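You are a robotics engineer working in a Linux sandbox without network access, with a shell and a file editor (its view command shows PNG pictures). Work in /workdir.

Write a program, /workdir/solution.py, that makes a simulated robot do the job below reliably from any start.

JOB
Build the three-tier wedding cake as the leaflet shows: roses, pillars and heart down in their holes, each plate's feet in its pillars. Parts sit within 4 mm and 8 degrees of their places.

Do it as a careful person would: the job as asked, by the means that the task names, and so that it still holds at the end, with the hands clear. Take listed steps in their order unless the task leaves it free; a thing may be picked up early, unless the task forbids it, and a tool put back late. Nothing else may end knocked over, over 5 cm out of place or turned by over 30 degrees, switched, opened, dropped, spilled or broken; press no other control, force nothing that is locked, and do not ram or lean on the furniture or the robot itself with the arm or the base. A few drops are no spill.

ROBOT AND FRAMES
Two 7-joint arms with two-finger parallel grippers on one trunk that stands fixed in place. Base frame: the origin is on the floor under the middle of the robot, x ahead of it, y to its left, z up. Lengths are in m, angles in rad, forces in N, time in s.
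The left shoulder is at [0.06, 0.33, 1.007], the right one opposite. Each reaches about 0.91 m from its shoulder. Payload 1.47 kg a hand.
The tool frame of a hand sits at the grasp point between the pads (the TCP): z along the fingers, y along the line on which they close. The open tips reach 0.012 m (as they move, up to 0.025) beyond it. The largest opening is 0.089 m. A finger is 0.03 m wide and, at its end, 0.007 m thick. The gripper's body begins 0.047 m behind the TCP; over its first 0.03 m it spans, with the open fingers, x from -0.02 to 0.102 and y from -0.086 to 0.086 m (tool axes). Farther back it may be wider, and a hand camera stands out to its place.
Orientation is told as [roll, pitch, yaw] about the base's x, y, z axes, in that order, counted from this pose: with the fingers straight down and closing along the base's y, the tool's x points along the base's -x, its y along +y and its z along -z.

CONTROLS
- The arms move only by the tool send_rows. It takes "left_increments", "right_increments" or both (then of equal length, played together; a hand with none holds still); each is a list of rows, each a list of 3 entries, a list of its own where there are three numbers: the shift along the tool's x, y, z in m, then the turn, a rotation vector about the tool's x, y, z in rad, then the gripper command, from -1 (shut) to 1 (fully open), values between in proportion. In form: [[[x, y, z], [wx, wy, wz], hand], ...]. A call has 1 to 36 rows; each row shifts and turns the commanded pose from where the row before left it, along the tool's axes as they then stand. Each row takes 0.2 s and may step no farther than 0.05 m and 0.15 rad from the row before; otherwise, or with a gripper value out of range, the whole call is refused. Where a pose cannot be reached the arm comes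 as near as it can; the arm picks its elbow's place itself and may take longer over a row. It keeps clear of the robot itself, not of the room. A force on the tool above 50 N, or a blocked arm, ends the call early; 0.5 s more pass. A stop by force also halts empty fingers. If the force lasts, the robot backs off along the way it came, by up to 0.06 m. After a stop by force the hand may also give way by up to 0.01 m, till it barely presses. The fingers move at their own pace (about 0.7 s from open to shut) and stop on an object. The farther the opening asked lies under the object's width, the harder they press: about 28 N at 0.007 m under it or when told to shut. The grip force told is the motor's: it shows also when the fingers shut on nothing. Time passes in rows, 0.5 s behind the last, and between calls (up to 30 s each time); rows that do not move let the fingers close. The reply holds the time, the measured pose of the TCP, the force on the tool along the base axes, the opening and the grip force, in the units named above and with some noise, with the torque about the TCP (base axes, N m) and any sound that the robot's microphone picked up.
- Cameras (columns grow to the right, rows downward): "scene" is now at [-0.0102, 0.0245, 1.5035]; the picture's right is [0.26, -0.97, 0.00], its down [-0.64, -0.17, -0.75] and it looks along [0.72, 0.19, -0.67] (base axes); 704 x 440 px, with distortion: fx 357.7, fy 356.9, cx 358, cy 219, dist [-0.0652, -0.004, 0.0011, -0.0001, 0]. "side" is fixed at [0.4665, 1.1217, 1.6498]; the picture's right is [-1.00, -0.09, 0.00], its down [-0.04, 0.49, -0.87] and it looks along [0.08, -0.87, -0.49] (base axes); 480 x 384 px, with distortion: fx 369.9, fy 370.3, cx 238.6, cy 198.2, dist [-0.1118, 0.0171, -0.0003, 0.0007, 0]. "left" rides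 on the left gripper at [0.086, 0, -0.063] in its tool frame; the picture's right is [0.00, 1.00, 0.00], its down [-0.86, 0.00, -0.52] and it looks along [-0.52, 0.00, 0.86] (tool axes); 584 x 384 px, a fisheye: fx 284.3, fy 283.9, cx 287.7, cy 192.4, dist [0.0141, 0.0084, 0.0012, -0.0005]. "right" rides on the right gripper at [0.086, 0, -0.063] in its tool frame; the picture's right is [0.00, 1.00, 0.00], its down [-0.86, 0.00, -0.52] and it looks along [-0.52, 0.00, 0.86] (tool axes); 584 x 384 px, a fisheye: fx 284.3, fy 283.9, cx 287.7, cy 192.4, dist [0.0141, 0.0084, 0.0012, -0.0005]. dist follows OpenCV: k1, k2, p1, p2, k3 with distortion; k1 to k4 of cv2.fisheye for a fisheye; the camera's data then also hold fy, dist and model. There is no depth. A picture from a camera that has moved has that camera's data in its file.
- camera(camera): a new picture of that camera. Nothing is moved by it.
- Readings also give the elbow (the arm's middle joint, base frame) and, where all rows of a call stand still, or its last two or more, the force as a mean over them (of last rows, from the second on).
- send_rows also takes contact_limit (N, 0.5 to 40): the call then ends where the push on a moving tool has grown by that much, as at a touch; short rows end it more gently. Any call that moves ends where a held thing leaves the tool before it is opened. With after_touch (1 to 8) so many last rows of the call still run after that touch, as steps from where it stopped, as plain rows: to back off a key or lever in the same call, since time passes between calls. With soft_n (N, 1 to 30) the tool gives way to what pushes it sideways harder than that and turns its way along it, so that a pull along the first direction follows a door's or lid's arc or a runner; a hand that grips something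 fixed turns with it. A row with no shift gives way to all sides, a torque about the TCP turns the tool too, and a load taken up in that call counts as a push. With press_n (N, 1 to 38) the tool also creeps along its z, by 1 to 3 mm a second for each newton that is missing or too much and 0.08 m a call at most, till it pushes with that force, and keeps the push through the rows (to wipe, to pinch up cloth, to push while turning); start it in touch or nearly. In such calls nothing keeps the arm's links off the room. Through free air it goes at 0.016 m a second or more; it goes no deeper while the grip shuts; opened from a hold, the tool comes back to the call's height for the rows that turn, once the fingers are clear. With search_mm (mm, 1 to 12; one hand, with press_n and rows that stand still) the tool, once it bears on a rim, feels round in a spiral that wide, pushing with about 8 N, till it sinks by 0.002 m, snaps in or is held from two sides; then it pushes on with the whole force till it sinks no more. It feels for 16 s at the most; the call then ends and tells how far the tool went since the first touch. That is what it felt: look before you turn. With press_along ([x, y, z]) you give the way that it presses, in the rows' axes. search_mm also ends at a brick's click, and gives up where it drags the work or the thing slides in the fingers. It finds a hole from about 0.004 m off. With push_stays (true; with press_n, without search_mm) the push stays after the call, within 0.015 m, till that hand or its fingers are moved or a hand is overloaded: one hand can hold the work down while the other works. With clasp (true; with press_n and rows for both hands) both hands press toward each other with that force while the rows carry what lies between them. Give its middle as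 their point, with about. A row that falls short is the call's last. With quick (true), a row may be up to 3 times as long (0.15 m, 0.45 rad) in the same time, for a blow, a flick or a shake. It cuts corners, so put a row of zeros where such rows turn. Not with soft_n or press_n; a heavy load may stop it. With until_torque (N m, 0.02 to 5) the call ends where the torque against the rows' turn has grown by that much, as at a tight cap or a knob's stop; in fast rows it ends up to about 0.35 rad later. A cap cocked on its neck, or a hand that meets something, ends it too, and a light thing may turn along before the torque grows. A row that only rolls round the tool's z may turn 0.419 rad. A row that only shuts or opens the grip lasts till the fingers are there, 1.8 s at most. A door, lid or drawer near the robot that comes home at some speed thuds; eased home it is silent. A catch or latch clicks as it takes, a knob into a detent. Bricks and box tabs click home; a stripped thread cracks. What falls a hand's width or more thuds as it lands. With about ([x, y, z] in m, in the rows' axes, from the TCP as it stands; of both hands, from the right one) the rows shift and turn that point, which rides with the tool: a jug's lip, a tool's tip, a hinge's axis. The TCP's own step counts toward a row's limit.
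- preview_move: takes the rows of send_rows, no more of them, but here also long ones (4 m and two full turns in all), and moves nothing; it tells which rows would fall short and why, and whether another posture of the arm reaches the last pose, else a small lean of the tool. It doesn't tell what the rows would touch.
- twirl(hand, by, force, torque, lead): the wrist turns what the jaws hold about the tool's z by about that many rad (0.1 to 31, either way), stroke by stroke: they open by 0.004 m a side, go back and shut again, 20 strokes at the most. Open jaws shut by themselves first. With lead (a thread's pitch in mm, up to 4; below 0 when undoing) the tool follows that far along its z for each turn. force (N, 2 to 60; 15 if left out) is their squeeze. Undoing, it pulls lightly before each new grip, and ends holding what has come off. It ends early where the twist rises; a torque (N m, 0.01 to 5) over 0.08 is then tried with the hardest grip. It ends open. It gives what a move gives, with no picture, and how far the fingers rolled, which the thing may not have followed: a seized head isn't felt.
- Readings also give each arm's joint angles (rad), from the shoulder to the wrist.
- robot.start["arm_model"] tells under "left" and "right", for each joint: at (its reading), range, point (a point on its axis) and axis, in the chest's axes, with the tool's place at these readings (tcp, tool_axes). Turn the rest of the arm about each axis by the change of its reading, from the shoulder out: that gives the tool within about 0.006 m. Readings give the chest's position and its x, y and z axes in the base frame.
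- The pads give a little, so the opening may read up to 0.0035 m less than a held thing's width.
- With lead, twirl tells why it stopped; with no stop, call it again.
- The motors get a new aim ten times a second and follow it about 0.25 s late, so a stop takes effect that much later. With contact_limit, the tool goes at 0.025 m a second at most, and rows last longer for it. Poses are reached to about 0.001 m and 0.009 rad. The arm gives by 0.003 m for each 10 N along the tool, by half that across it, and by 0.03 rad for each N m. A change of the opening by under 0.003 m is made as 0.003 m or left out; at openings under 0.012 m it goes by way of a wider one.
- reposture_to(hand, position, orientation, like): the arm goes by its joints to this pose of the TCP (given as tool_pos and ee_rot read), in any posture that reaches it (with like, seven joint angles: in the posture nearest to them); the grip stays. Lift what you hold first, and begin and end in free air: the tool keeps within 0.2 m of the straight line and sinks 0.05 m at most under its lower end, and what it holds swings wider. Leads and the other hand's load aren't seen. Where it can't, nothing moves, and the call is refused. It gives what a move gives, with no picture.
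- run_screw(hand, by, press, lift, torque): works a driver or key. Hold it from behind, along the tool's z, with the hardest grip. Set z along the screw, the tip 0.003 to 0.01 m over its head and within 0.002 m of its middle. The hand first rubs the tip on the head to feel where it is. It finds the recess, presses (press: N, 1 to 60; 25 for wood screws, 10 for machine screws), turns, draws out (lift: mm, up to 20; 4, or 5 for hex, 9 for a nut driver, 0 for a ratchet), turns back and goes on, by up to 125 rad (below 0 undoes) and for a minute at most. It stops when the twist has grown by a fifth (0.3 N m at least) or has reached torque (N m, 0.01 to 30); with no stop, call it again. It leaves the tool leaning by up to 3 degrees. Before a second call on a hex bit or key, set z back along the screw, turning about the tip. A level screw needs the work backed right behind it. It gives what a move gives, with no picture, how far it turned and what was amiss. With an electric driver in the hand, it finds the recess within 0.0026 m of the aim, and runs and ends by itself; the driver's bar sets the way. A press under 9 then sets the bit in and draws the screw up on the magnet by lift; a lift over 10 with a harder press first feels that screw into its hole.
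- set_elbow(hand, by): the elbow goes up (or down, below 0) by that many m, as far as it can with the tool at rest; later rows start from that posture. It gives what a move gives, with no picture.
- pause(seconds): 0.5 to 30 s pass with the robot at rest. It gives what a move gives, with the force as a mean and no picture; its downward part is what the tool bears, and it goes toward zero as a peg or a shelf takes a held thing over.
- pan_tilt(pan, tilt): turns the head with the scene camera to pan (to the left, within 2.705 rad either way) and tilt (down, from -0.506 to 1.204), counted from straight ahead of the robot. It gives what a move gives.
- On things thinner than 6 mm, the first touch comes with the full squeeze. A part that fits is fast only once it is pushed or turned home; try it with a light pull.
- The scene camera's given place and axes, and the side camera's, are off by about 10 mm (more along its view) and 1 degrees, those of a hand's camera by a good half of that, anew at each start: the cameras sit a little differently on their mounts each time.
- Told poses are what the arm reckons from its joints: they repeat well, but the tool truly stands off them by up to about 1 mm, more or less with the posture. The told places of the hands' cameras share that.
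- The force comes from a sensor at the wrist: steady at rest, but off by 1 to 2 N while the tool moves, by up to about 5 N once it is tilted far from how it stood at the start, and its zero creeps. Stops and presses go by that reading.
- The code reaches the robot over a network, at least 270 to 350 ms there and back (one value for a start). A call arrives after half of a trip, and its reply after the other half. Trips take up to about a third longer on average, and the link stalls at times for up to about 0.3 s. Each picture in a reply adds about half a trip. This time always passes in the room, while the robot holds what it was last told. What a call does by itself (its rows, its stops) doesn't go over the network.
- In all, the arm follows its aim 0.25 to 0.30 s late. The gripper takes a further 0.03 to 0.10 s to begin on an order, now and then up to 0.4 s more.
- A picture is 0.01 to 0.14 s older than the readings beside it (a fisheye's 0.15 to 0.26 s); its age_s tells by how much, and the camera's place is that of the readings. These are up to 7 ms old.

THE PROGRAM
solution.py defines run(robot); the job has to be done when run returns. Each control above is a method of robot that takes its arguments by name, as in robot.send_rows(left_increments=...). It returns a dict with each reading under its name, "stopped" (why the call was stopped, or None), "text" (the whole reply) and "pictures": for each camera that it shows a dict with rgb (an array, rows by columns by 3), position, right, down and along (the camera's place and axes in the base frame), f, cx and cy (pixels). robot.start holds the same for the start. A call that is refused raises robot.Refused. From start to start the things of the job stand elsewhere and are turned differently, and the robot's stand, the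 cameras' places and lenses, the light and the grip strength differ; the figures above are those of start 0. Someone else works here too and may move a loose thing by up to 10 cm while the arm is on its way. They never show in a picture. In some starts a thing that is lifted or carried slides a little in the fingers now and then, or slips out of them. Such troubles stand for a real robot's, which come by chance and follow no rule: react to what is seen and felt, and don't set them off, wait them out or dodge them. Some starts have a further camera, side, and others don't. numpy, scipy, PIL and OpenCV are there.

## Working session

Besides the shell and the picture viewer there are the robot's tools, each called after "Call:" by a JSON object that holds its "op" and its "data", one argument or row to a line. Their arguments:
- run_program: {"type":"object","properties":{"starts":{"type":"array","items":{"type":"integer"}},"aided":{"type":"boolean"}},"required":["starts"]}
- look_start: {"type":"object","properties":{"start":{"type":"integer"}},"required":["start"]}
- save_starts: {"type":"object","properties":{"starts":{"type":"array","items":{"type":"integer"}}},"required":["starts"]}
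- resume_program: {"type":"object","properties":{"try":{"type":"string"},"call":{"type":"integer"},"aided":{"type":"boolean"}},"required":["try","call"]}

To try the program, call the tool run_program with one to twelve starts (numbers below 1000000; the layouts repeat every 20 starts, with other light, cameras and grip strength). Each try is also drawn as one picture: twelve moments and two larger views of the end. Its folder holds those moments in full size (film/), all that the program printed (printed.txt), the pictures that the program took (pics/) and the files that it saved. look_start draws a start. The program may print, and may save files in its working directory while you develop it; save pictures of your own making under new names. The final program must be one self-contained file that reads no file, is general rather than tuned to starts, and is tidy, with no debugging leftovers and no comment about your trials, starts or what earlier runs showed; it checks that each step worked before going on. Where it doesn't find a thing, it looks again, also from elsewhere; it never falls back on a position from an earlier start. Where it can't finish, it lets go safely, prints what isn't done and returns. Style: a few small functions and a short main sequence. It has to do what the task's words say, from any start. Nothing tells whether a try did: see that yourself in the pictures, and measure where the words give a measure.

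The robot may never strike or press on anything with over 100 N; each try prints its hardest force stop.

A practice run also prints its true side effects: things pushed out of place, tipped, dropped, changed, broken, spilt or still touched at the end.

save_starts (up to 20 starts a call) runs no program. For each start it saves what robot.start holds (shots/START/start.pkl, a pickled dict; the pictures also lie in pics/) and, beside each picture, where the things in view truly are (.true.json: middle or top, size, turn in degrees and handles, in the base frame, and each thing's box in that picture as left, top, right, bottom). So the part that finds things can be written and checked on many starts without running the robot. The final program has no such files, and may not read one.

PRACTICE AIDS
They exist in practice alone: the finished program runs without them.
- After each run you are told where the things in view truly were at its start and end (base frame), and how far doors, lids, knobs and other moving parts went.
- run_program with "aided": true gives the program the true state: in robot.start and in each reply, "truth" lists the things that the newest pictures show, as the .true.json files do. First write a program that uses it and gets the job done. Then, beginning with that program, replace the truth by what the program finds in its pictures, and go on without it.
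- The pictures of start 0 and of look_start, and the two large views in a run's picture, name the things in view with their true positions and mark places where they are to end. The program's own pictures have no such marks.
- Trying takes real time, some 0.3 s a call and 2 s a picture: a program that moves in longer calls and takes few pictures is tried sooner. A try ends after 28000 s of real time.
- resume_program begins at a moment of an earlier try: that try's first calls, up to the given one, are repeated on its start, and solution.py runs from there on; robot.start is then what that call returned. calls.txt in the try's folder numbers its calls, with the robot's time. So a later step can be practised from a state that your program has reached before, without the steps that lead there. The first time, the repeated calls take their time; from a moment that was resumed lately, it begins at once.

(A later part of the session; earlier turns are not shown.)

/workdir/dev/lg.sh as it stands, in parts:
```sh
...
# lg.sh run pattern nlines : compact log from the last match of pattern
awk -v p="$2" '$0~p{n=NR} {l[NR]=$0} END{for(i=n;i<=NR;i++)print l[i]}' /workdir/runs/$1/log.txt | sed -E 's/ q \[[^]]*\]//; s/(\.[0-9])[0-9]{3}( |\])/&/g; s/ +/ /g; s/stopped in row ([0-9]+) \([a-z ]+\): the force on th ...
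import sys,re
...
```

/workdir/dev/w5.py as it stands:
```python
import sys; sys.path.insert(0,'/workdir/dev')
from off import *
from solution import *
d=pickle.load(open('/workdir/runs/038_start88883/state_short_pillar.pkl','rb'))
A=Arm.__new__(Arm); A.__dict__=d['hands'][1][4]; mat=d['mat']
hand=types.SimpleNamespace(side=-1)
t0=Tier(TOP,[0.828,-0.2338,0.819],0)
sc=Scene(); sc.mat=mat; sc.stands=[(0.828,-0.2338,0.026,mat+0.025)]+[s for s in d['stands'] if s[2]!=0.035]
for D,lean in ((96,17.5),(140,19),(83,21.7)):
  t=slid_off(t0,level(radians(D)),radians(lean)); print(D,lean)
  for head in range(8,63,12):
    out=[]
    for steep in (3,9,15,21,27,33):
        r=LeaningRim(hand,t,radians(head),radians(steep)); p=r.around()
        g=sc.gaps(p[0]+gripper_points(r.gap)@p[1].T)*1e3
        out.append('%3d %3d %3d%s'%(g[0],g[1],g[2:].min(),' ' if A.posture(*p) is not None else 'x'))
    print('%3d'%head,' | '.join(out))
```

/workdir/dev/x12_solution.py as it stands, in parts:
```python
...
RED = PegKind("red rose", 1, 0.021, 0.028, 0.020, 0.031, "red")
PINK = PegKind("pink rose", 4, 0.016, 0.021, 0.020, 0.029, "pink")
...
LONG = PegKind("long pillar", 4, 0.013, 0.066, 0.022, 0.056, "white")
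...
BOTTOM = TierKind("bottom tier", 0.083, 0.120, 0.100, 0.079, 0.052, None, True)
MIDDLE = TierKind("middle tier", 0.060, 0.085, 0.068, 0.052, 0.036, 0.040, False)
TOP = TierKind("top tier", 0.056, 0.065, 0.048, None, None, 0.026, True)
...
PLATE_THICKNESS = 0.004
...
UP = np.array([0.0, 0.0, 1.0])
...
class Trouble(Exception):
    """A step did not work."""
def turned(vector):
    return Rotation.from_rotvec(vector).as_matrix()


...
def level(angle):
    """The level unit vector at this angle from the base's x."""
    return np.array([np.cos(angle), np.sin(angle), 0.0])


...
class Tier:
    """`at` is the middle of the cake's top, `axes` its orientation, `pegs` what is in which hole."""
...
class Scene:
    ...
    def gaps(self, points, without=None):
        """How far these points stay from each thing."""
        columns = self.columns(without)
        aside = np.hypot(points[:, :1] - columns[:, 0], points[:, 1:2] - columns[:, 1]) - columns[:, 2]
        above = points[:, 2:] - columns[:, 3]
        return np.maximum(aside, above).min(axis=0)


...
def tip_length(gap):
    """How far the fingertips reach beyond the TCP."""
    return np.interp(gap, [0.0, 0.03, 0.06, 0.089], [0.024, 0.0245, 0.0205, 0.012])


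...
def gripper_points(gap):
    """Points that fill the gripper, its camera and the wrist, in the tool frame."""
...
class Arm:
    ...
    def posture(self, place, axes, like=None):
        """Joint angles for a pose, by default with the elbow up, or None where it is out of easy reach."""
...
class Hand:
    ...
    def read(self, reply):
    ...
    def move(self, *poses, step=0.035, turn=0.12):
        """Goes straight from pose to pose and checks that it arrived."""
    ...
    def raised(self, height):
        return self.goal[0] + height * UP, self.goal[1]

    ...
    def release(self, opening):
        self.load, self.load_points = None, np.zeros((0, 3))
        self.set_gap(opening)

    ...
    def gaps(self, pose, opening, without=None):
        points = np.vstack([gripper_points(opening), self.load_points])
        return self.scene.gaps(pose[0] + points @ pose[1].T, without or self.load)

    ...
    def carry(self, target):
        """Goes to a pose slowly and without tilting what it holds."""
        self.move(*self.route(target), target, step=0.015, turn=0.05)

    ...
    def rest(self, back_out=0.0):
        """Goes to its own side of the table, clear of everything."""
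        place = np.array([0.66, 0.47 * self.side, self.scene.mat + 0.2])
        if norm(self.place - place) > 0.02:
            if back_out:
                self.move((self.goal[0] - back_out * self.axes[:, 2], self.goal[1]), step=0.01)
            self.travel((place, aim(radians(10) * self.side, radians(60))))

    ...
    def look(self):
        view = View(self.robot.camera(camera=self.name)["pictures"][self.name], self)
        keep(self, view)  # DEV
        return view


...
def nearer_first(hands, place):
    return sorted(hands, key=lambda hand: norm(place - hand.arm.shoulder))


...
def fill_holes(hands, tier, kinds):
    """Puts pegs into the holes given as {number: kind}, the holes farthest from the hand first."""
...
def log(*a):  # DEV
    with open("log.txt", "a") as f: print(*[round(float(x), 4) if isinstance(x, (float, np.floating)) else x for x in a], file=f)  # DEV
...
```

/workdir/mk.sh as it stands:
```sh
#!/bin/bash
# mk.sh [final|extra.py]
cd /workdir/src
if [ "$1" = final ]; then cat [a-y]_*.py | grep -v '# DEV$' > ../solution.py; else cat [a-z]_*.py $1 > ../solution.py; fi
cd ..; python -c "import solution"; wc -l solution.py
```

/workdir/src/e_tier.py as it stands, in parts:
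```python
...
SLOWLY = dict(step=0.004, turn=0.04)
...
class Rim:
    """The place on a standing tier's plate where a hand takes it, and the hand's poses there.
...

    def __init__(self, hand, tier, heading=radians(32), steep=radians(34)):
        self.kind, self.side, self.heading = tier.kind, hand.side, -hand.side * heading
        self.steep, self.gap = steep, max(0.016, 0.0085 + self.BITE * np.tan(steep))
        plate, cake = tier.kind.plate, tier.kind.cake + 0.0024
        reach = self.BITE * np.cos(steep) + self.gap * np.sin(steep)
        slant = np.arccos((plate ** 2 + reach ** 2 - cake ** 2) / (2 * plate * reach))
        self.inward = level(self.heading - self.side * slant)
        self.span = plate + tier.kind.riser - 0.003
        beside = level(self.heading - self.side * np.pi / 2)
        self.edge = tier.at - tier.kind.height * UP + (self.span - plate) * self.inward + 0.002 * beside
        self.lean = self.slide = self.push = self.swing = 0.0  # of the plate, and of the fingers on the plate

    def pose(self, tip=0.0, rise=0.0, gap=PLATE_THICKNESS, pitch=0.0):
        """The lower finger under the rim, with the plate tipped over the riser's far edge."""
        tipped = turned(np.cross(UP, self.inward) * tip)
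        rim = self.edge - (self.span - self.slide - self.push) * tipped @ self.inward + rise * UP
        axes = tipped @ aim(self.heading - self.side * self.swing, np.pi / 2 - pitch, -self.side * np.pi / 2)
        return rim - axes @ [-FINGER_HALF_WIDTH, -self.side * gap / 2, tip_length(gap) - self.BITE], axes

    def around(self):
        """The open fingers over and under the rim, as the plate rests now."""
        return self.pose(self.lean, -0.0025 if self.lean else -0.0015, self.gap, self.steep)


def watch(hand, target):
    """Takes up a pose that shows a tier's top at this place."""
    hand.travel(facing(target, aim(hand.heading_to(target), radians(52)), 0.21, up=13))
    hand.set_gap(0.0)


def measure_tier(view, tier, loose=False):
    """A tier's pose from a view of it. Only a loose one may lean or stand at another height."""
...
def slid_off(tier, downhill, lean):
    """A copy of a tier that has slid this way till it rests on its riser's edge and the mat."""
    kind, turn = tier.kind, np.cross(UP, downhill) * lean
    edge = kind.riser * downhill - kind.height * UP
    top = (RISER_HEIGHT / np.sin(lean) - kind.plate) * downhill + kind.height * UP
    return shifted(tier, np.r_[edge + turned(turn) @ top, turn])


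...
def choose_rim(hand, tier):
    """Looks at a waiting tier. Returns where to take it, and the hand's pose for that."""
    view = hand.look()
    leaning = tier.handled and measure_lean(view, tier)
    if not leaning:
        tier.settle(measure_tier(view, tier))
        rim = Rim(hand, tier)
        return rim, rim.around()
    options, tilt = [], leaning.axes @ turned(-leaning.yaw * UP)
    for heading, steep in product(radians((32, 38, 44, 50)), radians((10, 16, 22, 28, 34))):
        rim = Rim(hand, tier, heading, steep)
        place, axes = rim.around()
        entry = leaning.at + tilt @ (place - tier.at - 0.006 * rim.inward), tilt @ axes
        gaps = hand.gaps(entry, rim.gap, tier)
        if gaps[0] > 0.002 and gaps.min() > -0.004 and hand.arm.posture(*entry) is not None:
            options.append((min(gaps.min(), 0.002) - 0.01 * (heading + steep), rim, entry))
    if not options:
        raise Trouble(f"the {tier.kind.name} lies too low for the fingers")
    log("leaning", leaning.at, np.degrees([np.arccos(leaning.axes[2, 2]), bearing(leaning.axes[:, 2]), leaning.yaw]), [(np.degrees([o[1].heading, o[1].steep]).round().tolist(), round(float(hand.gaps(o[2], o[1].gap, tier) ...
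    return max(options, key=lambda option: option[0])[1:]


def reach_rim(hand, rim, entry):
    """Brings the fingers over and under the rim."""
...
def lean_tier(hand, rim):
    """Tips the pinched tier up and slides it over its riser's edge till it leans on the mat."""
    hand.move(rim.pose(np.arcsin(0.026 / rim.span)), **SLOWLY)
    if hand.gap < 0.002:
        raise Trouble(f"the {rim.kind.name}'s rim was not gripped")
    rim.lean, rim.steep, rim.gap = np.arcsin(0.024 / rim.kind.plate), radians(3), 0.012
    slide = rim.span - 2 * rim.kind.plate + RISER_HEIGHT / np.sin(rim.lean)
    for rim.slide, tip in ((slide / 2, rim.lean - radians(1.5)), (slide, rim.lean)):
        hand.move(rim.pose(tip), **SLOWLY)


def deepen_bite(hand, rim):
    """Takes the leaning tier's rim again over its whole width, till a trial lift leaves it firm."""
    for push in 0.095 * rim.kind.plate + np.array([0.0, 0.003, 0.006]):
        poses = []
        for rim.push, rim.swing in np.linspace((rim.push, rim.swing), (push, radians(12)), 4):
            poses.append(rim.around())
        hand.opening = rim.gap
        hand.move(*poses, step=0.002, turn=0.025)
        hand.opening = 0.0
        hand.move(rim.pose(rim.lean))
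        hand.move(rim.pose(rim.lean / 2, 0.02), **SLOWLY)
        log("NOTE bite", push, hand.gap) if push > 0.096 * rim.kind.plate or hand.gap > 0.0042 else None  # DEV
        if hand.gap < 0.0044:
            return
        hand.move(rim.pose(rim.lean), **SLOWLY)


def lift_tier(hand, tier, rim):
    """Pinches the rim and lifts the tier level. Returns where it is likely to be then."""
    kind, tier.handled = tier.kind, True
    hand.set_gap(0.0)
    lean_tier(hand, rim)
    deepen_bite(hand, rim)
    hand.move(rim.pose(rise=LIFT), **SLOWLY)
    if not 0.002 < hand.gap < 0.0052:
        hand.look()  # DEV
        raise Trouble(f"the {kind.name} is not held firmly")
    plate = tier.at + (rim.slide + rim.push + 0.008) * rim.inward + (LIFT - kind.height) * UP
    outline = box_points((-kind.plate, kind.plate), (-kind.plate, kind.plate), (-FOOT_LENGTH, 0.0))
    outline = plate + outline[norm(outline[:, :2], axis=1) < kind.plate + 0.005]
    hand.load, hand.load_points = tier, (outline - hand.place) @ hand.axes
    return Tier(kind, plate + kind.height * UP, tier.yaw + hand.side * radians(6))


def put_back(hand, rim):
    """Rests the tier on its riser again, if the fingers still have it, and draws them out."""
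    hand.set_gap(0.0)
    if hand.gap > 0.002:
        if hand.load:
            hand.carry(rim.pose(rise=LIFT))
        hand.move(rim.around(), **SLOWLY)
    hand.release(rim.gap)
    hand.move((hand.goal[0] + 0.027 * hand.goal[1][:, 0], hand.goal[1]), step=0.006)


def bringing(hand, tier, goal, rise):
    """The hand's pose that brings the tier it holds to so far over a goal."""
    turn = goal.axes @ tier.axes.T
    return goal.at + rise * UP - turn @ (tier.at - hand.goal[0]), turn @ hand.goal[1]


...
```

View /workdir/dev/m.png

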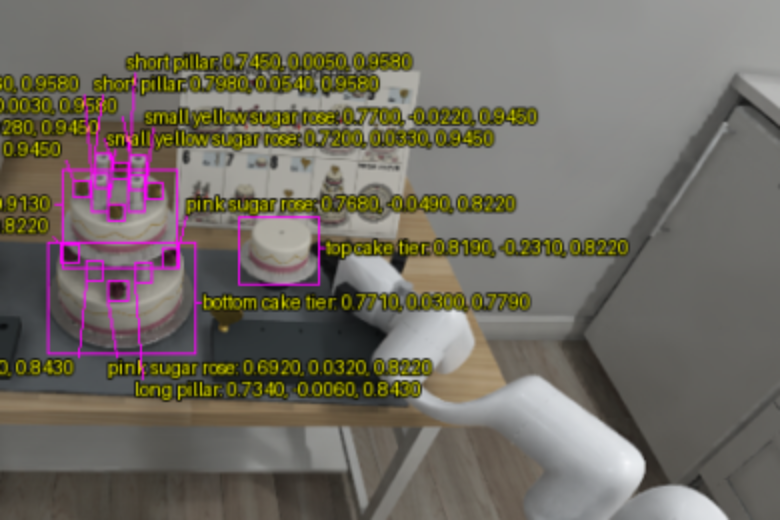

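```bash
cd /workdir && python - <<'E'
p='src/e_tier.py'; s=open(p).read()
def swap(a,b,new):
    global s
    i,j=s.index(a),s.index(b); s=s[:i]+new+s[j:]
def rep(a,b):
    global s
    assert s.count(a)==1,a; s=s.replace(a,b)
rep("def __init__(self, hand, tier, heading=radians(32), steep=radians(34)):","def __init__(self, hand, tier, heading=radians(32), steep=radians(34), bite=BITE):")
rep("self.steep, self.gap = steep, max(0.016, 0.0085 + self.BITE * np.tan(steep))","self.steep, self.bite, self.gap = steep, bite, max(0.016, 0.0085 + self.BITE * np.tan(steep))")
rep("tip_length(gap) - self.BITE], axes","tip_length(gap) - self.bite], axes")
rep("""    for heading, steep in product(radians((32, 38, 44, 50)), radians((10, 16, 22, 28, 34))):
        rim = Rim(hand, tier, heading, steep)
        place, axes = rim.around()
        entry = leaning.at + tilt @ (place - tier.at - 0.006 * rim.inward), tilt @ axes
""","""    for heading, steep, bite in product(radians((32, 38, 44, 50)), radians((4, 10, 16, 22, 28)), (0.016, 0.012)):
        rim = Rim(hand, tier, heading, steep, bite)
        place, axes = rim.around()
        entry = leaning.at + tilt @ (place - tier.at - 0.002 * rim.inward), tilt @ axes
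""")
rep("min(gaps.min(), 0.002) - 0.01 * (heading + steep), rim","min(gaps.min(), 0.002) + bite / 2 - 0.01 * (heading + steep), rim")
rep("np.degrees([o[1].heading, o[1].steep]).round().tolist(), round","np.degrees([o[1].heading, o[1].steep]).round().tolist(), o[1].bite, round")
swap("def deepen_bite(","def lift_tier(",'''def let_rest(hand, rim):
    """Lets go of the leaning tier, with the strain taken off its plate first."""
    hand.move(rim.pose(rim.lean, 0.002), **SLOWLY)
    hand.release(rim.gap)


def deepen_bite(hand, rim):
    """Takes the leaning tier's rim again over its whole width, till a trial lift leaves it firm."""
    for push in 0.095 * rim.kind.plate + np.array([0.0, 0.003, 0.006]):
        let_rest(hand, rim)
        hand.look()  # DEV
        poses, grips = [], [(rim.push, rim.swing, rim.bite), (push, radians(12), rim.BITE)]
        for rim.push, rim.swing, rim.bite in np.linspace(*grips, 4):
            poses.append(rim.around())
        hand.move(*poses, step=0.002, turn=0.025)
        hand.look()  # DEV
        hand.opening = 0.0
        hand.move(rim.pose(rim.lean))
        if hand.gap < PLATE_THICKNESS - 0.0002:
            raise Trouble(f"the {rim.kind.name} slid away from the fingers")
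        hand.move(rim.pose(rim.lean / 2, 0.02), **SLOWLY)
        log("NOTE bite", push, hand.gap) if push > 0.096 * rim.kind.plate or hand.gap > 0.0042 else None  # DEV
        if hand.gap < 0.0044:
            return


''')
rep("""        hand.move(rim.around(), **SLOWLY)
    hand.release(rim.gap)
""","""        if rim.lean:
            let_rest(hand, rim)
        hand.move(rim.around(), **SLOWLY)
    hand.release(rim.gap)
""")
rep("""    hand.move(rim.pose(rim.lean, 0.002), **SLOWLY)
""","""    hand.move(rim.pose(rim.lean, 0.002), **SLOWLY)
""")
rep("""    for rim.slide, tip in ((slide / 2, rim.lean - radians(1.5)), (slide, rim.lean)):
        hand.move(rim.pose(tip), **SLOWLY)
""","""    rim.slide = slide / 2
    hand.move(rim.pose(rim.lean - radians(1.5)), **SLOWLY)
    rim.slide = slide
""")
open(p,'w').write(s)
E
./mk.sh && python - <<'E'
import re
s=open('/workdir/dev/w5.py').read()
s=s[:s.index("for D,lean in")]+'''
for D,lean in ((96,17.5),(99,16.5),(99,15),(140,19),(120,17)):
  t=slid_off(t0,level(radians(D)),radians(lean)); tilt=t.axes@turned(-t.yaw*UP); o=[]
  for head,steep,bite in product((32,38,44,50),(4,10,16,22,28),(0.016,0.012)):
        r=Rim(hand,t0,radians(head),radians(steep),bite); pl,ax=r.around(); p=t.at+tilt@(pl-t0.at-0.002*r.inward),tilt@ax
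        g=sc.gaps(p[0]+gripper_points(r.gap)@p[1].T)*1e3
        if g[0]>2 and A.posture(*p) is not None: o.append((round(float(g.min()),1),head,steep,bite))
  print(D,lean,sorted(o,reverse=True)[:4])
'''
exec(s)
E
cat > src/x15.py <<'E'


def build(hands, scene):
    for kind, height in ((TOP, 0.229), (MIDDLE, 0.15)):
        tier, bottom = scene.tiers[kind], scene.tiers[BOTTOM]
        hand, helper = nearer_first(hands, tier.at)
        if kind is TOP: LOW_PEGS(hands, scene)
        goal = Tier(kind, bottom.at + 0.229 * UP, bottom.yaw)
        for cycle in range(CYCLES[kind]):
            log("=== cycle", kind.name, cycle)
            watch(hand, tier.at)
            if cycle == 0: watch(helper, goal.at - 0.005 * UP)
            try:
                rim, entry = choose_rim(hand, tier)
            except Trouble as trouble:
                print(kind.name, cycle, trouble); break
            reach_rim(hand, rim, entry)
            try:
                lifted = lift_tier(hand, tier, rim)
                hand.carry(bringing(hand, lifted, goal, 0.012))
                seen = measure_tier(helper.look(), Tier(kind, np.r_[goal.at[:2], hand.place[2] + kind.height - 0.002], goal.yaw), loose=True)
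                c = hand.axes.T @ (seen.at - hand.place) * 1e3
                print(kind.name[0], cycle, "bite %.1f" % (kind.plate * 1e3 - np.hypot(c[0] + 15, c[2] - 24)), "yaw %.0f" % np.degrees(seen.yaw - goal.yaw), end="; ")
            except Trouble as trouble:
                print(kind.name, cycle, trouble); log("TROUBLE", trouble)
            put_back(hand, rim)
            hand.move(hand.raised(0.03))
        hand.rest(); helper.rest()
def LOW_PEGS(hands, scene):
    fill_holes(hands, scene.tiers[BOTTOM], {0: RED, 1: PINK, 2: PINK, 3: PINK, 4: PINK})
    fill_holes(hands, scene.tiers[BOTTOM], dict.fromkeys(range(5, 9), LONG))
E
echo
```

```text
1338 solution.py
96 17.5 [(2.2, 38, 10, 0.012), (1.4, 44, 16, 0.012), (1.4, 38, 16, 0.012), (1.3, 44, 10, 0.012)]
99 16.5 [(-0.0, 38, 10, 0.012), (-0.9, 44, 16, 0.012), (-0.9, 38, 16, 0.012), (-1.2, 32, 16, 0.012)]
99 15 [(-4.1, 38, 16, 0.012), (-4.3, 32, 16, 0.012), (-4.7, 50, 22, 0.012), (-4.8, 38, 22, 0.012)]
140 19 [(9.7, 44, 28, 0.012), (9.5, 50, 28, 0.012), (9.2, 44, 28, 0.016), (6.4, 50, 28, 0.016)]
120 17 [(2.9, 38, 22, 0.012), (2.7, 38, 28, 0.012), (2.2, 32, 28, 0.016), (0.7, 38, 28, 0.016)]
```

```bash
cd /workdir && cat > src/x15.py <<'E'


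_place, _hover = place_tier, hover_tier
LEFT = {MIDDLE: 2, TOP: 4}
def hover_tier(hand, helper, goal, over_hand):
    kind = goal.kind
    seen = measure_tier(helper.look(), Tier(kind, np.r_[goal.at[:2], hand.place[2] + over_hand], goal.yaw), loose=True)
    c = hand.axes.T @ (seen.at - hand.place) * 1e3
    print("%s %.1f/%.0f" % (kind.name[0], kind.plate * 1e3 - np.hypot(c[0] + 15, c[2] - 24), np.degrees(seen.yaw - goal.yaw)), end="; ")
    _hover(hand, helper, goal, over_hand)
    if LEFT[kind]:
        LEFT[kind] -= 1
        raise Trouble("practice")
def place_tier(hands, tier, below, pillar):
    while True:
        try:
            return _place(hands, tier, below, pillar)
        except Trouble as trouble:
            if str(trouble) != "practice": raise
            log("PRACTICE put back")
E
./mk.sh x15.py
```

```text
1358 solution.py
```

Call:
{"op": "run_program", "data": {
  "starts": [70,71,72,73]
}}

```text
start 70: the program ran to its end; ended at 1297 s after 743 calls; force stops 1, the hardest at 50 N; side effects: none; picture: runs/052_start70/film.png
truly, at the start (base frame, m): bottom cake tier middle [0.781, 0.055, 0.779], turned -89.0 degrees; pink sugar rose middle [0.637, -0.353, 0.762], turned -89.0 degrees; pink sugar rose middle [0.636, -0.293, 0.762], turned -89.0 degrees; pink sugar rose middle [0.636, -0.233, 0.762], turned -89.0 degrees; pink sugar rose middle [0.635, -0.173, 0.762], turned -89.0 degrees; large red sugar rose middle [0.634, -0.113, 0.765], turned -89.0 degrees; long pillar middle [0.683, 0.228, 0.783], turned -89.0 degrees; long pillar middle [0.682, 0.29, 0.783], turned -89.0 degrees; long pillar middle [0.681, 0.352, 0.783], turned -89.0 degrees; long pillar middle [0.68, 0.414, 0.783], turned -89.0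 degrees; middle cake tier middle [0.822, 0.32, 0.79], turned -89.0 degrees; small yellow sugar rose middle [0.707, -0.352, 0.76], turned -89.0 degrees; small yellow sugar rose middle [0.706, -0.292, 0.76], turned -89.0 degrees; small yellow sugar rose middle [0.706, -0.232, 0.76], turned -89.0 degrees; small yellow sugar rose middle [0.705, -0.172, 0.76], turned -89.0 degrees; short pillar middle [0.618, 0.227, 0.773], turned -89.0 degrees
truly, at the end (base frame, m): bottom cake tier middle [0.777, 0.056, 0.779], turned -89.0 degrees; pink sugar rose middle [0.698, 0.055, 0.822], turned -55.0 degrees; pink sugar rose middle [0.78, -0.023, 0.822], turned -69.0 degrees; pink sugar rose middle [0.776, 0.136, 0.822], turned -66.0 degrees; pink sugar rose middle [0.857, 0.058, 0.822], turned -72.0 degrees; large red sugar rose middle [0.777, 0.056, 0.825], turned -80.0 degrees; long pillar middle [0.815, 0.021, 0.843], turned -101.0 degrees; long pillar middle [0.813, 0.094, 0.843], turned -108.0 degrees; long pillar middle [0.742, 0.018, 0.843], turned -135.0 degrees; long pillar middle [0.739, 0.092, 0.843], turned -116.0 degrees; middle cake tier middle [0.778, 0.057, 0.913], turned -88.0 degrees; small yellow sugar rose middle [0.726, 0.056, 0.945], turned -56.0 degrees; small yellow sugar rose middle [0.781, 0.006, 0.945], turned -66.0 degrees; small yellow sugar rose middle [0.777, 0.109, 0.945], turned -66.0 degrees; short pillar middle [0.805, 0.032, 0.958], turned -72.0 degrees; short pillar middle [0.803, 0.083, 0.958], turned -94.0 degrees
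m 13.7/-3; Trouble: the left arm was stopped (stopped (left hand): the force on the tool passed its limit at 50 N (the readings are from after the stop); the commanded pose is now the measured one)
m 12.9/-6; m 11.8/-7; t 15.1/8; t 14.7/7; t 13.8/7; t 11.6/7; t 10.7/10; The cake is built.

start 71: the program ran to its end; ended at 1232 s after 707 calls; force stops 0; side effects: none; picture: runs/052_start71/film.png
truly, at the start (base frame, m): bottom cake tier middle [0.778, 0.051, 0.779], turned -91.0 degrees; pink sugar rose middle [0.625, -0.353, 0.762], turned -91.0 degrees; pink sugar rose middle [0.625, -0.293, 0.762], turned -91.0 degrees; pink sugar rose middle [0.626, -0.233, 0.762], turned -91.0 degrees; pink sugar rose middle [0.626, -0.173, 0.762], turned -91.0 degrees; large red sugar rose middle [0.627, -0.113, 0.765], turned -91.0 degrees; long pillar middle [0.685, 0.227, 0.783], turned -91.0 degrees; long pillar middle [0.686, 0.289, 0.783], turned -91.0 degrees; long pillar middle [0.686, 0.351, 0.783], turned -91.0 degrees; long pillar middle [0.687, 0.413, 0.783], turned -91.0 degrees; middle cake tier middle [0.826, 0.315, 0.79], turned -91.0 degrees; small yellow sugar rose middle [0.695, -0.354, 0.76], turned -91.0 degrees; small yellow sugar rose middle [0.695, -0.294, 0.76], turned -91.0 degrees; small yellow sugar rose middle [0.696, -0.234, 0.76], turned -91.0 degrees; small yellow sugar rose middle [0.696, -0.174, 0.76], turned -91.0 degrees; short pillar middle [0.62, 0.227, 0.773], turned -91.0 degrees
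truly, at the end (base frame, m): bottom cake tier middle [0.778, 0.051, 0.779], turned -91.0 degrees; pink sugar rose middle [0.699, 0.051, 0.822], turned -57.0 degrees; pink sugar rose middle [0.777, -0.028, 0.822], turned -71.0 degrees; pink sugar rose middle [0.78, 0.13, 0.822], turned -68.0 degrees; pink sugar rose middle [0.858, 0.05, 0.822], turned -80.0 degrees; large red sugar rose middle [0.779, 0.051, 0.825], turned -83.0 degrees; long pillar middle [0.815, 0.013, 0.843], turned -103.0 degrees; long pillar middle [0.816, 0.087, 0.843], turned -111.0 degrees; long pillar middle [0.741, 0.014, 0.843], turned -117.0 degrees; long pillar middle [0.742, 0.088, 0.843], turned -117.0 degrees; middle cake tier middle [0.779, 0.05, 0.913], turned -91.0 degrees; small yellow sugar rose middle [0.726, 0.051, 0.945], turned -59.0 degrees; small yellow sugar rose middle [0.778, -0.001, 0.945], turned -70.0 degrees; small yellow sugar rose middle [0.779, 0.102, 0.945], turned -69.0 degrees; short pillar middle [0.804, 0.024, 0.958], turned -77.0 degrees; short pillar middle [0.805, 0.075, 0.958], turned -112.0 degrees
m 12.9/4; m 11.1/5; m 11.7/4; t 12.5/-3; t 13.2/1; t 13.1/-3; t 13.8/0; t 13.7/-4; The cake is built.

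start 72: the program ran to its end; ended at 1376 s after 764 calls; force stops 0; side effects: none; picture: runs/052_start72/film.png
truly, at the start (base frame, m): bottom cake tier middle [0.782, 0.041, 0.779], turned -92.0 degrees; pink sugar rose middle [0.619, -0.359, 0.762], turned -92.0 degrees; pink sugar rose middle [0.621, -0.299, 0.762], turned -92.0 degrees; pink sugar rose middle [0.623, -0.239, 0.762], turned -92.0 degrees; pink sugar rose middle [0.625, -0.179, 0.762], turned -92.0 degrees; large red sugar rose middle [0.627, -0.119, 0.765], turned -92.0 degrees; long pillar middle [0.693, 0.219, 0.783], turned -92.0 degrees; long pillar middle [0.695, 0.281, 0.783], turned -92.0 degrees; long pillar middle [0.697, 0.343, 0.783], turned -92.0 degrees; long pillar middle [0.699, 0.405, 0.783], turned -92.0 degrees; middle cake tier middle [0.836, 0.304, 0.79], turned -92.0 degrees; small yellow sugar rose middle [0.689, -0.361, 0.76], turned -92.0 degrees; small yellow sugar rose middle [0.691, -0.302, 0.76], turned -92.0 degrees; small yellow sugar rose middle [0.693, -0.242, 0.76], turned -92.0 degrees; small yellow sugar rose middle [0.695, -0.182, 0.76], turned -92.0 degrees; short pillar middle [0.628, 0.221, 0.773], turned -92.0 degrees
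truly, at the end (base frame, m): bottom cake tier middle [0.782, 0.041, 0.779], turned -92.0 degrees; pink sugar rose middle [0.704, 0.044, 0.822], turned -58.0 degrees; pink sugar rose middle [0.78, -0.038, 0.822], turned -73.0 degrees; pink sugar rose middle [0.785, 0.12, 0.822], turned -71.0 degrees; pink sugar rose middle [0.862, 0.039, 0.822], turned -82.0 degrees; large red sugar rose middle [0.783, 0.041, 0.825], turned -84.0 degrees; long pillar middle [0.819, 0.003, 0.843], turned -105.0 degrees; long pillar middle [0.821, 0.077, 0.843], turned -98.0 degrees; long pillar middle [0.745, 0.005, 0.843], turned -119.0 degrees; long pillar middle [0.747, 0.079, 0.843], turned -119.0 degrees; middle cake tier middle [0.783, 0.041, 0.913], turned -91.0 degrees; small yellow sugar rose middle [0.731, 0.043, 0.945], turned -60.0 degrees; small yellow sugar rose middle [0.783, -0.01, 0.945], turned -70.0 degrees; small yellow sugar rose middle [0.785, 0.094, 0.945], turned -70.0 degrees; short pillar middle [0.808, 0.015, 0.958], turned -79.0 degrees; short pillar middle [0.809, 0.067, 0.958], turned -106.0 degrees
m 12.2/3; m 12.5/3; m 11.4/5; t 13.3/-2; t 12.7/1; Trouble: the right arm did not arrive (stopped in row 5 (right hand): the held thing left the tool; the commanded pose is now the measured one)
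t 13.6/-20; t 11.8/-21; t 13.6/21; The cake is built.

start 73: the program ran to its end; ended at 1298 s after 696 calls; force stops 0; side effects: none; picture: runs/052_start73/film.png
truly, at the start (base frame, m): bottom cake tier middle [0.78, 0.03, 0.779], turned -89.0 degrees; pink sugar rose middle [0.638, -0.378, 0.762], turned -89.0 degrees; pink sugar rose middle [0.637, -0.318, 0.762], turned -89.0 degrees; pink sugar rose middle [0.636, -0.258, 0.762], turned -89.0 degrees; pink sugar rose middle [0.634, -0.198, 0.762], turned -89.0 degrees; large red sugar rose middle [0.633, -0.138, 0.765], turned -89.0 degrees; long pillar middle [0.681, 0.203, 0.783], turned -89.0 degrees; long pillar middle [0.68, 0.265, 0.783], turned -89.0 degrees; long pillar middle [0.679, 0.327, 0.783], turned -89.0 degrees; long pillar middle [0.678, 0.389, 0.783], turned -89.0 degrees; middle cake tier middle [0.82, 0.296, 0.79], turned -89.0 degrees; small yellow sugar rose middle [0.708, -0.377, 0.76], turned -89.0 degrees; small yellow sugar rose middle [0.707, -0.317, 0.76], turned -89.0 degrees; small yellow sugar rose middle [0.706, -0.257, 0.76], turned -89.0 degrees; small yellow sugar rose middle [0.704, -0.197, 0.76], turned -89.0 degrees; short pillar middle [0.616, 0.202, 0.773], turned -89.0 degrees
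truly, at the end (base frame, m): bottom cake tier middle [0.78, 0.028, 0.779], turned -89.0 degrees; pink sugar rose middle [0.701, 0.027, 0.822], turned -55.0 degrees; pink sugar rose middle [0.781, -0.05, 0.822], turned -69.0 degrees; pink sugar rose middle [0.78, 0.107, 0.822], turned -65.0 degrees; pink sugar rose middle [0.859, 0.029, 0.822], turned -84.0 degrees; large red sugar rose middle [0.78, 0.028, 0.825], turned -80.0 degrees; long pillar middle [0.817, -0.008, 0.843], turned -113.0 degrees; long pillar middle [0.817, 0.066, 0.843], turned -102.0 degrees; long pillar middle [0.743, -0.009, 0.843], turned -108.0 degrees; long pillar middle [0.743, 0.065, 0.843], turned -116.0 degrees; middle cake tier middle [0.78, 0.029, 0.913], turned -89.0 degrees; small yellow sugar rose middle [0.728, 0.028, 0.945], turned -57.0 degrees; small yellow sugar rose middle [0.781, -0.024, 0.945], turned -66.0 degrees; small yellow sugar rose middle [0.78, 0.081, 0.945], turned -67.0 degrees; short pillar middle [0.807, 0.004, 0.958], turned -86.0 degrees; short pillar middle [0.806, 0.054, 0.958], turned -109.0 degrees
m 13.6/-2; m 13.0/-5; m 13.4/2; t 12.6/1; t 14.7/-1; t 13.5/2; t 6.9/14; t 9.8/20; The cake is built.
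```

```bash
cd /workdir; cp dev/final_a.py solution.py; f() { sed 's/q \[[^]]*\]//; s/ G [0-9.]*//' | cut -c1-135; }; grep -B9 -m1 TROUBLE runs/052_start70/log.txt | cut -c1-190; echo; grep -B16 -m1 TROUBLE runs/052_start72/log.txt | f; echo; for s in 70 71 72 73; do grep -E "^leaning" runs/052_start$s/log.txt | sed -E 's/leaning \[[^]]*\] \[ *([^]]*)\] \[\(([^)]*)\).*/\1 \2/' | tr -s ' ' | tr '\n' '|'; echo; done
```

```text
left rows 8 at [0.8324 0.3593 0.7903] err [-0.0983  0.1034  0.1608] q [-0.8   1.45  1.03  1.25  0.83  0.47 -0.84] F [ 0.6 -0.6 -1.4] gap 0.004 t 427.6 G 25.5 
left rows 1 at [0.8325 0.3584 0.7904] err [ 0.0508 -0.8483  0.1804] q [-0.8   1.44  1.03  1.25  0.83  0.46 -0.85] F [ 0.7 -1.1  0.1] gap 0.012 t 428.9 G 0.0 
left rows 2 at [0.8323 0.3579 0.7889] err [-0.3868 -0.095  -0.3913] q [-0.78  1.4   1.    1.27  0.83  0.42 -0.81] F [ 0.5 -0.6 -0.4] gap 0.012 t 430.1 G 0.0 
left rows 5 at [0.8518 0.3761 0.7943] err [ 0.5051 -0.5175  0.0143] q [-0.71  1.42  0.94  1.12  0.78  0.51 -0.71] F [ 0.5 -1.1 -0.1] gap 0.012 t 431.9 G 0.1 
PRACTICE put back
=== tier middle tier
left rows 2 at [0.8513 0.3765 0.8597] err [-0.2474  0.1413  0.4071] q [-0.75  1.28  0.96  1.22  0.8   0.49 -0.64] F [ 0.5 -0.8  0.1] gap 0.012 t 433.9 G 0.0 
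left reposture [0.7769 0.3483 0.8752] err [-0.1906 -0.5415  0.0026] q [-0.88  0.97  1.03  1.81  0.44 -0.09 -0.63] dq 0.07 gap 0.012 t 435.8 
left reposture [0.7624 0.3236 0.8462] err [ 59.7662   2.2757 -44.9019] q [-0.75  0.9   0.9   1.86  0.45 -0.15 -0.61] dq 0.9 gap 0.012 t 437.2 stopped (left hand): the force on the tool passe
TROUBLE the left arm was stopped (stopped (left hand): the force on the tool passed its limit at 50 N (the readings are from after the stop); the commanded pose is now the measured one)

right rows 9 at [ 0.8423 -0.2608  0.791 ] err [-0.1941  0.4136 -0.7555]  F [-0.2 -1.2  1.6] gap 0.0158 t 1016.2 
   picture 136 right
right rows 1 at [ 0.8425 -0.261   0.791 ] err [ 0.1029  0.0068 -0.3778]  F [-0.1 -1.3  1.9] gap 0.004 t 1018.0 
right rows 11 at [ 0.8237 -0.2966  0.797 ] err [ 0.5333 -0.3626  0.3165]  F [ 0.1 -1.1  1.8] gap 0.004 t 1021.1 
right rows 4 at [ 0.8259 -0.282   0.7979] err [0.1578 0.5712 0.5277]  F [-0.3 -0.9  2.3] gap 0.004 t 1022.9 
right rows 4 at [ 0.8283 -0.2708  0.7968] err [ 0.1777 -0.8578 -0.0485]  F [-0.2  0.3  2.3] gap 0.004 t 1025.4 
right rows 1 at [ 0.8283 -0.27    0.7961] err [ 0.0889  0.3711 -0.7242]  F [-0.1 -1.3  1.6] gap 0.0119 t 1027.5 
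   picture 137 right
right rows 15 at [ 0.8405 -0.2559  0.7899] err [-0.3617 -0.6389  0.0833]  F [ 0.3 -1.   3.2] gap 0.0125 t 1032.0 
   picture 138 right
right rows 1 at [ 0.8399 -0.2543  0.7892] err [-0.5734  2.4692  0.4035]  F [ 0.5 -0.2  4.6] gap 0.005 t 1034.3 
right rows 5 at [ 0.8398 -0.2613  0.7967] err [ 0.0043 -0.9347 -0.8918]  F [ 0.1 -1.3  0.6] gap 0.0043 t 1036.3 
NOTE bite 0.0062 0.0043
right rows 5 at [ 0.8398 -0.2622  0.8157] err [ 0.2799 -0.3723 -0.1989]  F [-0.2 -1.1  1.8] gap 0.0 t 1038.4 stopped in row 5 (right ha
right rows 1 at [ 0.8398 -0.2623  0.8155] err [ 0.  -0.1 -0.2]  F [-0.1 -1.3  1.8] gap 0.0119 t 1039.7 
right rows 5 at [ 0.8586 -0.2813  0.8153] err [ 0.0004  0.2797 -0.346 ]  F [-0.1 -1.5  1.9] gap 0.0119 t 1041.6 
TROUBLE the right arm did not arrive (stopped in row 5 (right hand): the held thing left the tool; the commanded pose is now the measur

13.1204 -93.5258 3.8457 [-32.0, 16.0], 0.016, -3.9|14.5061 -63.4831 -0.0765 [-32.0, 4.0], 0.016, -1.3|21. 96. 1.9505 [32.0, 10.0], 0.016, 7.5|19.5 81. 1.0647 [32.0, 4.0], 0.016, 2.6|19.5 84. 1.2287 [32.0, 4.0], 0.016, 2.5|19. 81. 1.0948 [32.0, 4.0], 0.016, 1.5|
14.3018 -101.6449 8.5044 [-38.0, 10.0], 0.016, -1.2|14.3175 -100.911 9.1338 [-38.0, 10.0], 0.016, -1.1|19.5 96. 0.1855 [32.0, 10.0], 0.016, 3.0|18.5 75. -0.9008 [32.0, 4.0], 0.016, 1.6|19.5 93. 0.0156 [32.0, 10.0], 0.016, 4.8|18.5 75. -0.9008 [32.0, 4.0], 0.016, 1.6|
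14.3156 -101.7079 6.1017 [-38.0, 10.0], 0.016, -0.7|14.1056 -109.429 7.2771 [-38.0, 16.0], 0.016, -1.8|19. 93. -1.402 [32.0, 10.0], 0.016, 3.9|18.5 69. -2.5852 [32.0, 4.0], 0.016, 3.0|18.5 87. -1.724 [32.0, 10.0], 0.016, 1.6|18.5 78. -2.1785 [32.0, 4.0], 0.016, 0.2|18.5 78. -2.1785 [32.0, 4.0], 0.016, 0.2|
15.1432 -95.6804 4.4229 [-32.0, 10.0], 0.016, 1.6|12.4724 -72.7919 8.0141 [-50.0, 16.0], 0.016, -3.0|19.5 102. 1.9347 [44.0, 4.0], 0.016, 2.3|19.5 96. 1.6024 [32.0, 10.0], 0.016, 3.2|19. 78. 0.6333 [32.0, 4.0], 0.016, 2.3|18. 72. 0.4551 [38.0, 4.0], 0.016, 2.0|
```

```bash
cd /workdir && md5sum solution.py dev/final_a.py && cat mk.sh && wc -l src/*.py && cat src/a_model.py
```

```text
83eefe57e8d4de407ca77748c4e88081  solution.py
83eefe57e8d4de407ca77748c4e88081  dev/final_a.py
#!/bin/bash
# mk.sh [final|extra.py]
cd /workdir/src
if [ "$1" = final ]; then cat [a-y]_*.py | grep -v '# DEV$' > ../solution.py; else cat [a-z]_*.py $1 > ../solution.py; fi
cd ..; python -c "import solution"; wc -l solution.py
  153 src/a_model.py
  251 src/b_hand.py
  302 src/c_sight.py
  280 src/d_work.py
  312 src/e_tier.py
   67 src/x1.py
   11 src/x10.py
   17 src/x11.py
   15 src/x12.py
   18 src/x13.py
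   21 src/x14.py
   20 src/x15.py
   45 src/x2.py
   85 src/x3.py
   85 src/x4.py
   13 src/x5.py
   12 src/x6.py
   23 src/x7.py
   16 src/x8.py
   27 src/x9.py
   40 src/z_dev.py
 1813 total
"""Builds the three-tier wedding cake of the leaflet with two arms and their hand cameras."""
from collections import namedtuple
from contextlib import suppress
from itertools import combinations, permutations, product

import cv2
import numpy as np
from numpy import radians
from numpy.linalg import norm
from scipy.optimize import least_squares
from scipy.spatial.transform import Rotation

# ---------------------------------------------------------------- the kit

# A peg is anything that stands in a hole. Its heights count from the surface it stands on.
PegKind = namedtuple("PegKind", "name count radius height pin grip colour")
RED = PegKind("red rose", 1, 0.021, 0.028, 0.020, 0.031, "red")
PINK = PegKind("pink rose", 4, 0.016, 0.021, 0.020, 0.029, "pink")
YELLOW = PegKind("yellow rose", 4, 0.0135, 0.017, 0.020, 0.029, "gold")
LONG = PegKind("long pillar", 4, 0.013, 0.066, 0.022, 0.056, "white")
SHORT = PegKind("short pillar", 4, 0.012, 0.046, 0.022, 0.036, "white")
HEART = PegKind("heart", 1, 0.025, 0.054, 0.020, 0.046, "gold")
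PEG_KINDS = RED, PINK, YELLOW, HEART, LONG, SHORT

# Radii of the plate, the cake, the rings of rose holes and pillar holes, and the riser it waits on.
TierKind = namedtuple("TierKind", "name height plate cake roses pillars riser centre_hole")
BOTTOM = TierKind("bottom tier", 0.083, 0.120, 0.100, 0.079, 0.052, None, True)
MIDDLE = TierKind("middle tier", 0.060, 0.085, 0.068, 0.052, 0.036, 0.040, False)
TOP = TierKind("top tier", 0.056, 0.065, 0.048, None, None, 0.026, True)

HOLDER_HEIGHT = 0.023
RISER_HEIGHT = 0.025
PLATE_THICKNESS = 0.004
FOOT_LENGTH = 0.006
SOCKET_RADIUS = 0.007
ROSE_BULGE = np.array([0.0, 0.1, 0.0])  # a bloom's outline is lopsided by this share of its radius
USUAL_WORK_HEIGHT = 0.82  # only starts the search; the true height is measured

UP = np.array([0.0, 0.0, 1.0])
FINGERS_DOWN = np.diag([-1.0, 1.0, -1.0])


class Trouble(Exception):
    """A step did not work."""


def turned(vector):
    return Rotation.from_rotvec(vector).as_matrix()


def turn_of(matrix):
    return Rotation.from_matrix(matrix).as_rotvec()


def level(angle):
    """The level unit vector at this angle from the base's x."""
    return np.array([np.cos(angle), np.sin(angle), 0.0])


def bearing(vector):
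    return np.arctan2(vector[1], vector[0])


def nearest_turn(angle, period, near=0.0):
    return near + (angle - near + period / 2) % period - period / 2


def aim(heading, tilt, roll=0.0):
    """Tool axes with the fingers `tilt` from straight down; without roll the camera is on top."""
    ahead = level(heading)
    z = np.sin(tilt) * ahead - np.cos(tilt) * UP
    y = np.cross(ahead, UP)
    return np.column_stack([np.cross(y, z), y, z]) @ turned([0, 0, roll])


class Peg:
    """A peg that waits in its holder."""

    def __init__(self, kind, at):
        self.kind, self.at, self.yaw = kind, np.array(at, float), 0.0


class Tier:
    """`at` is the middle of the cake's top, `axes` its orientation, `pegs` what is in which hole."""

    def __init__(self, kind, at, yaw):
        self.kind, self.at, self.axes = kind, np.array(at, float), turned(yaw * UP)
        self.pegs, self.placed, self.handled = {}, kind is BOTTOM, False

    def settle(self, seen):
        """Takes over the place and the yaw of a measured copy."""
        self.at, self.axes = seen.at, turned(seen.yaw * UP)

    @property
    def yaw(self):
        return bearing(self.axes[:, 0])

    def ring(self, radius, phase):
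        if radius is None:
            return []
        return [self.at + self.axes @ level(phase + i * np.pi / 2) * radius for i in range(4)]

    def rose_holes(self):
        return [self.at] * self.kind.centre_hole + self.ring(self.kind.roses, 0.0)

    def pillar_holes(self):
        return self.ring(self.kind.pillars, np.pi / 4)

    def holes(self):
        """The places of all holes, and which of them are the wide ones."""
        narrow, wide = self.rose_holes(), self.pillar_holes()
        return np.array(narrow + wide), np.arange(len(narrow + wide)) >= len(narrow)


class Scene:
    """What is known about the table: tiers, pegs and their stands."""

    def __init__(self):
        self.tiers, self.pegs, self.stands = {}, [], []
        self.mat = USUAL_WORK_HEIGHT - BOTTOM.height

    def is_placed(self, kind):
        return kind in self.tiers and self.tiers[kind].placed

    def is_untouched(self, kind):
        return kind not in self.tiers or not self.tiers[kind].handled

    def left_over(self, kind):
        """How many pegs of this kind are not in the cake yet."""
        return kind.count - sum(list(tier.pegs.values()).count(kind) for tier in self.tiers.values())

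    def columns(self, without=None):
        """Everything as upright cylinders, the mat first: rows of x, y, radius, top."""
        rows = [(0.0, 0.0, 9.0, self.mat)] + self.stands
        for tier in self.tiers.values():
            if tier is not without:
                x, y, z = tier.at
                rows.append((x, y, tier.kind.cake, z))
                rows.append((x, y, tier.kind.plate, z - tier.kind.height + 0.008))
                holes = tier.holes()[0]
                rows += [(*holes[number][:2], kind.radius, z + kind.height) for number, kind in tier.pegs.items()]
        rows += [(*peg.at[:2], peg.kind.radius, peg.at[2] + peg.kind.height)
                 for peg in self.pegs if peg is not without]
        return np.array(rows)

    def gaps(self, points, without=None):
        """How far these points stay from each thing."""
        columns = self.columns(without)
        aside = np.hypot(points[:, :1] - columns[:, 0], points[:, 1:2] - columns[:, 1]) - columns[:, 2]
        above = points[:, 2:] - columns[:, 3]
        return np.maximum(aside, above).min(axis=0)
```

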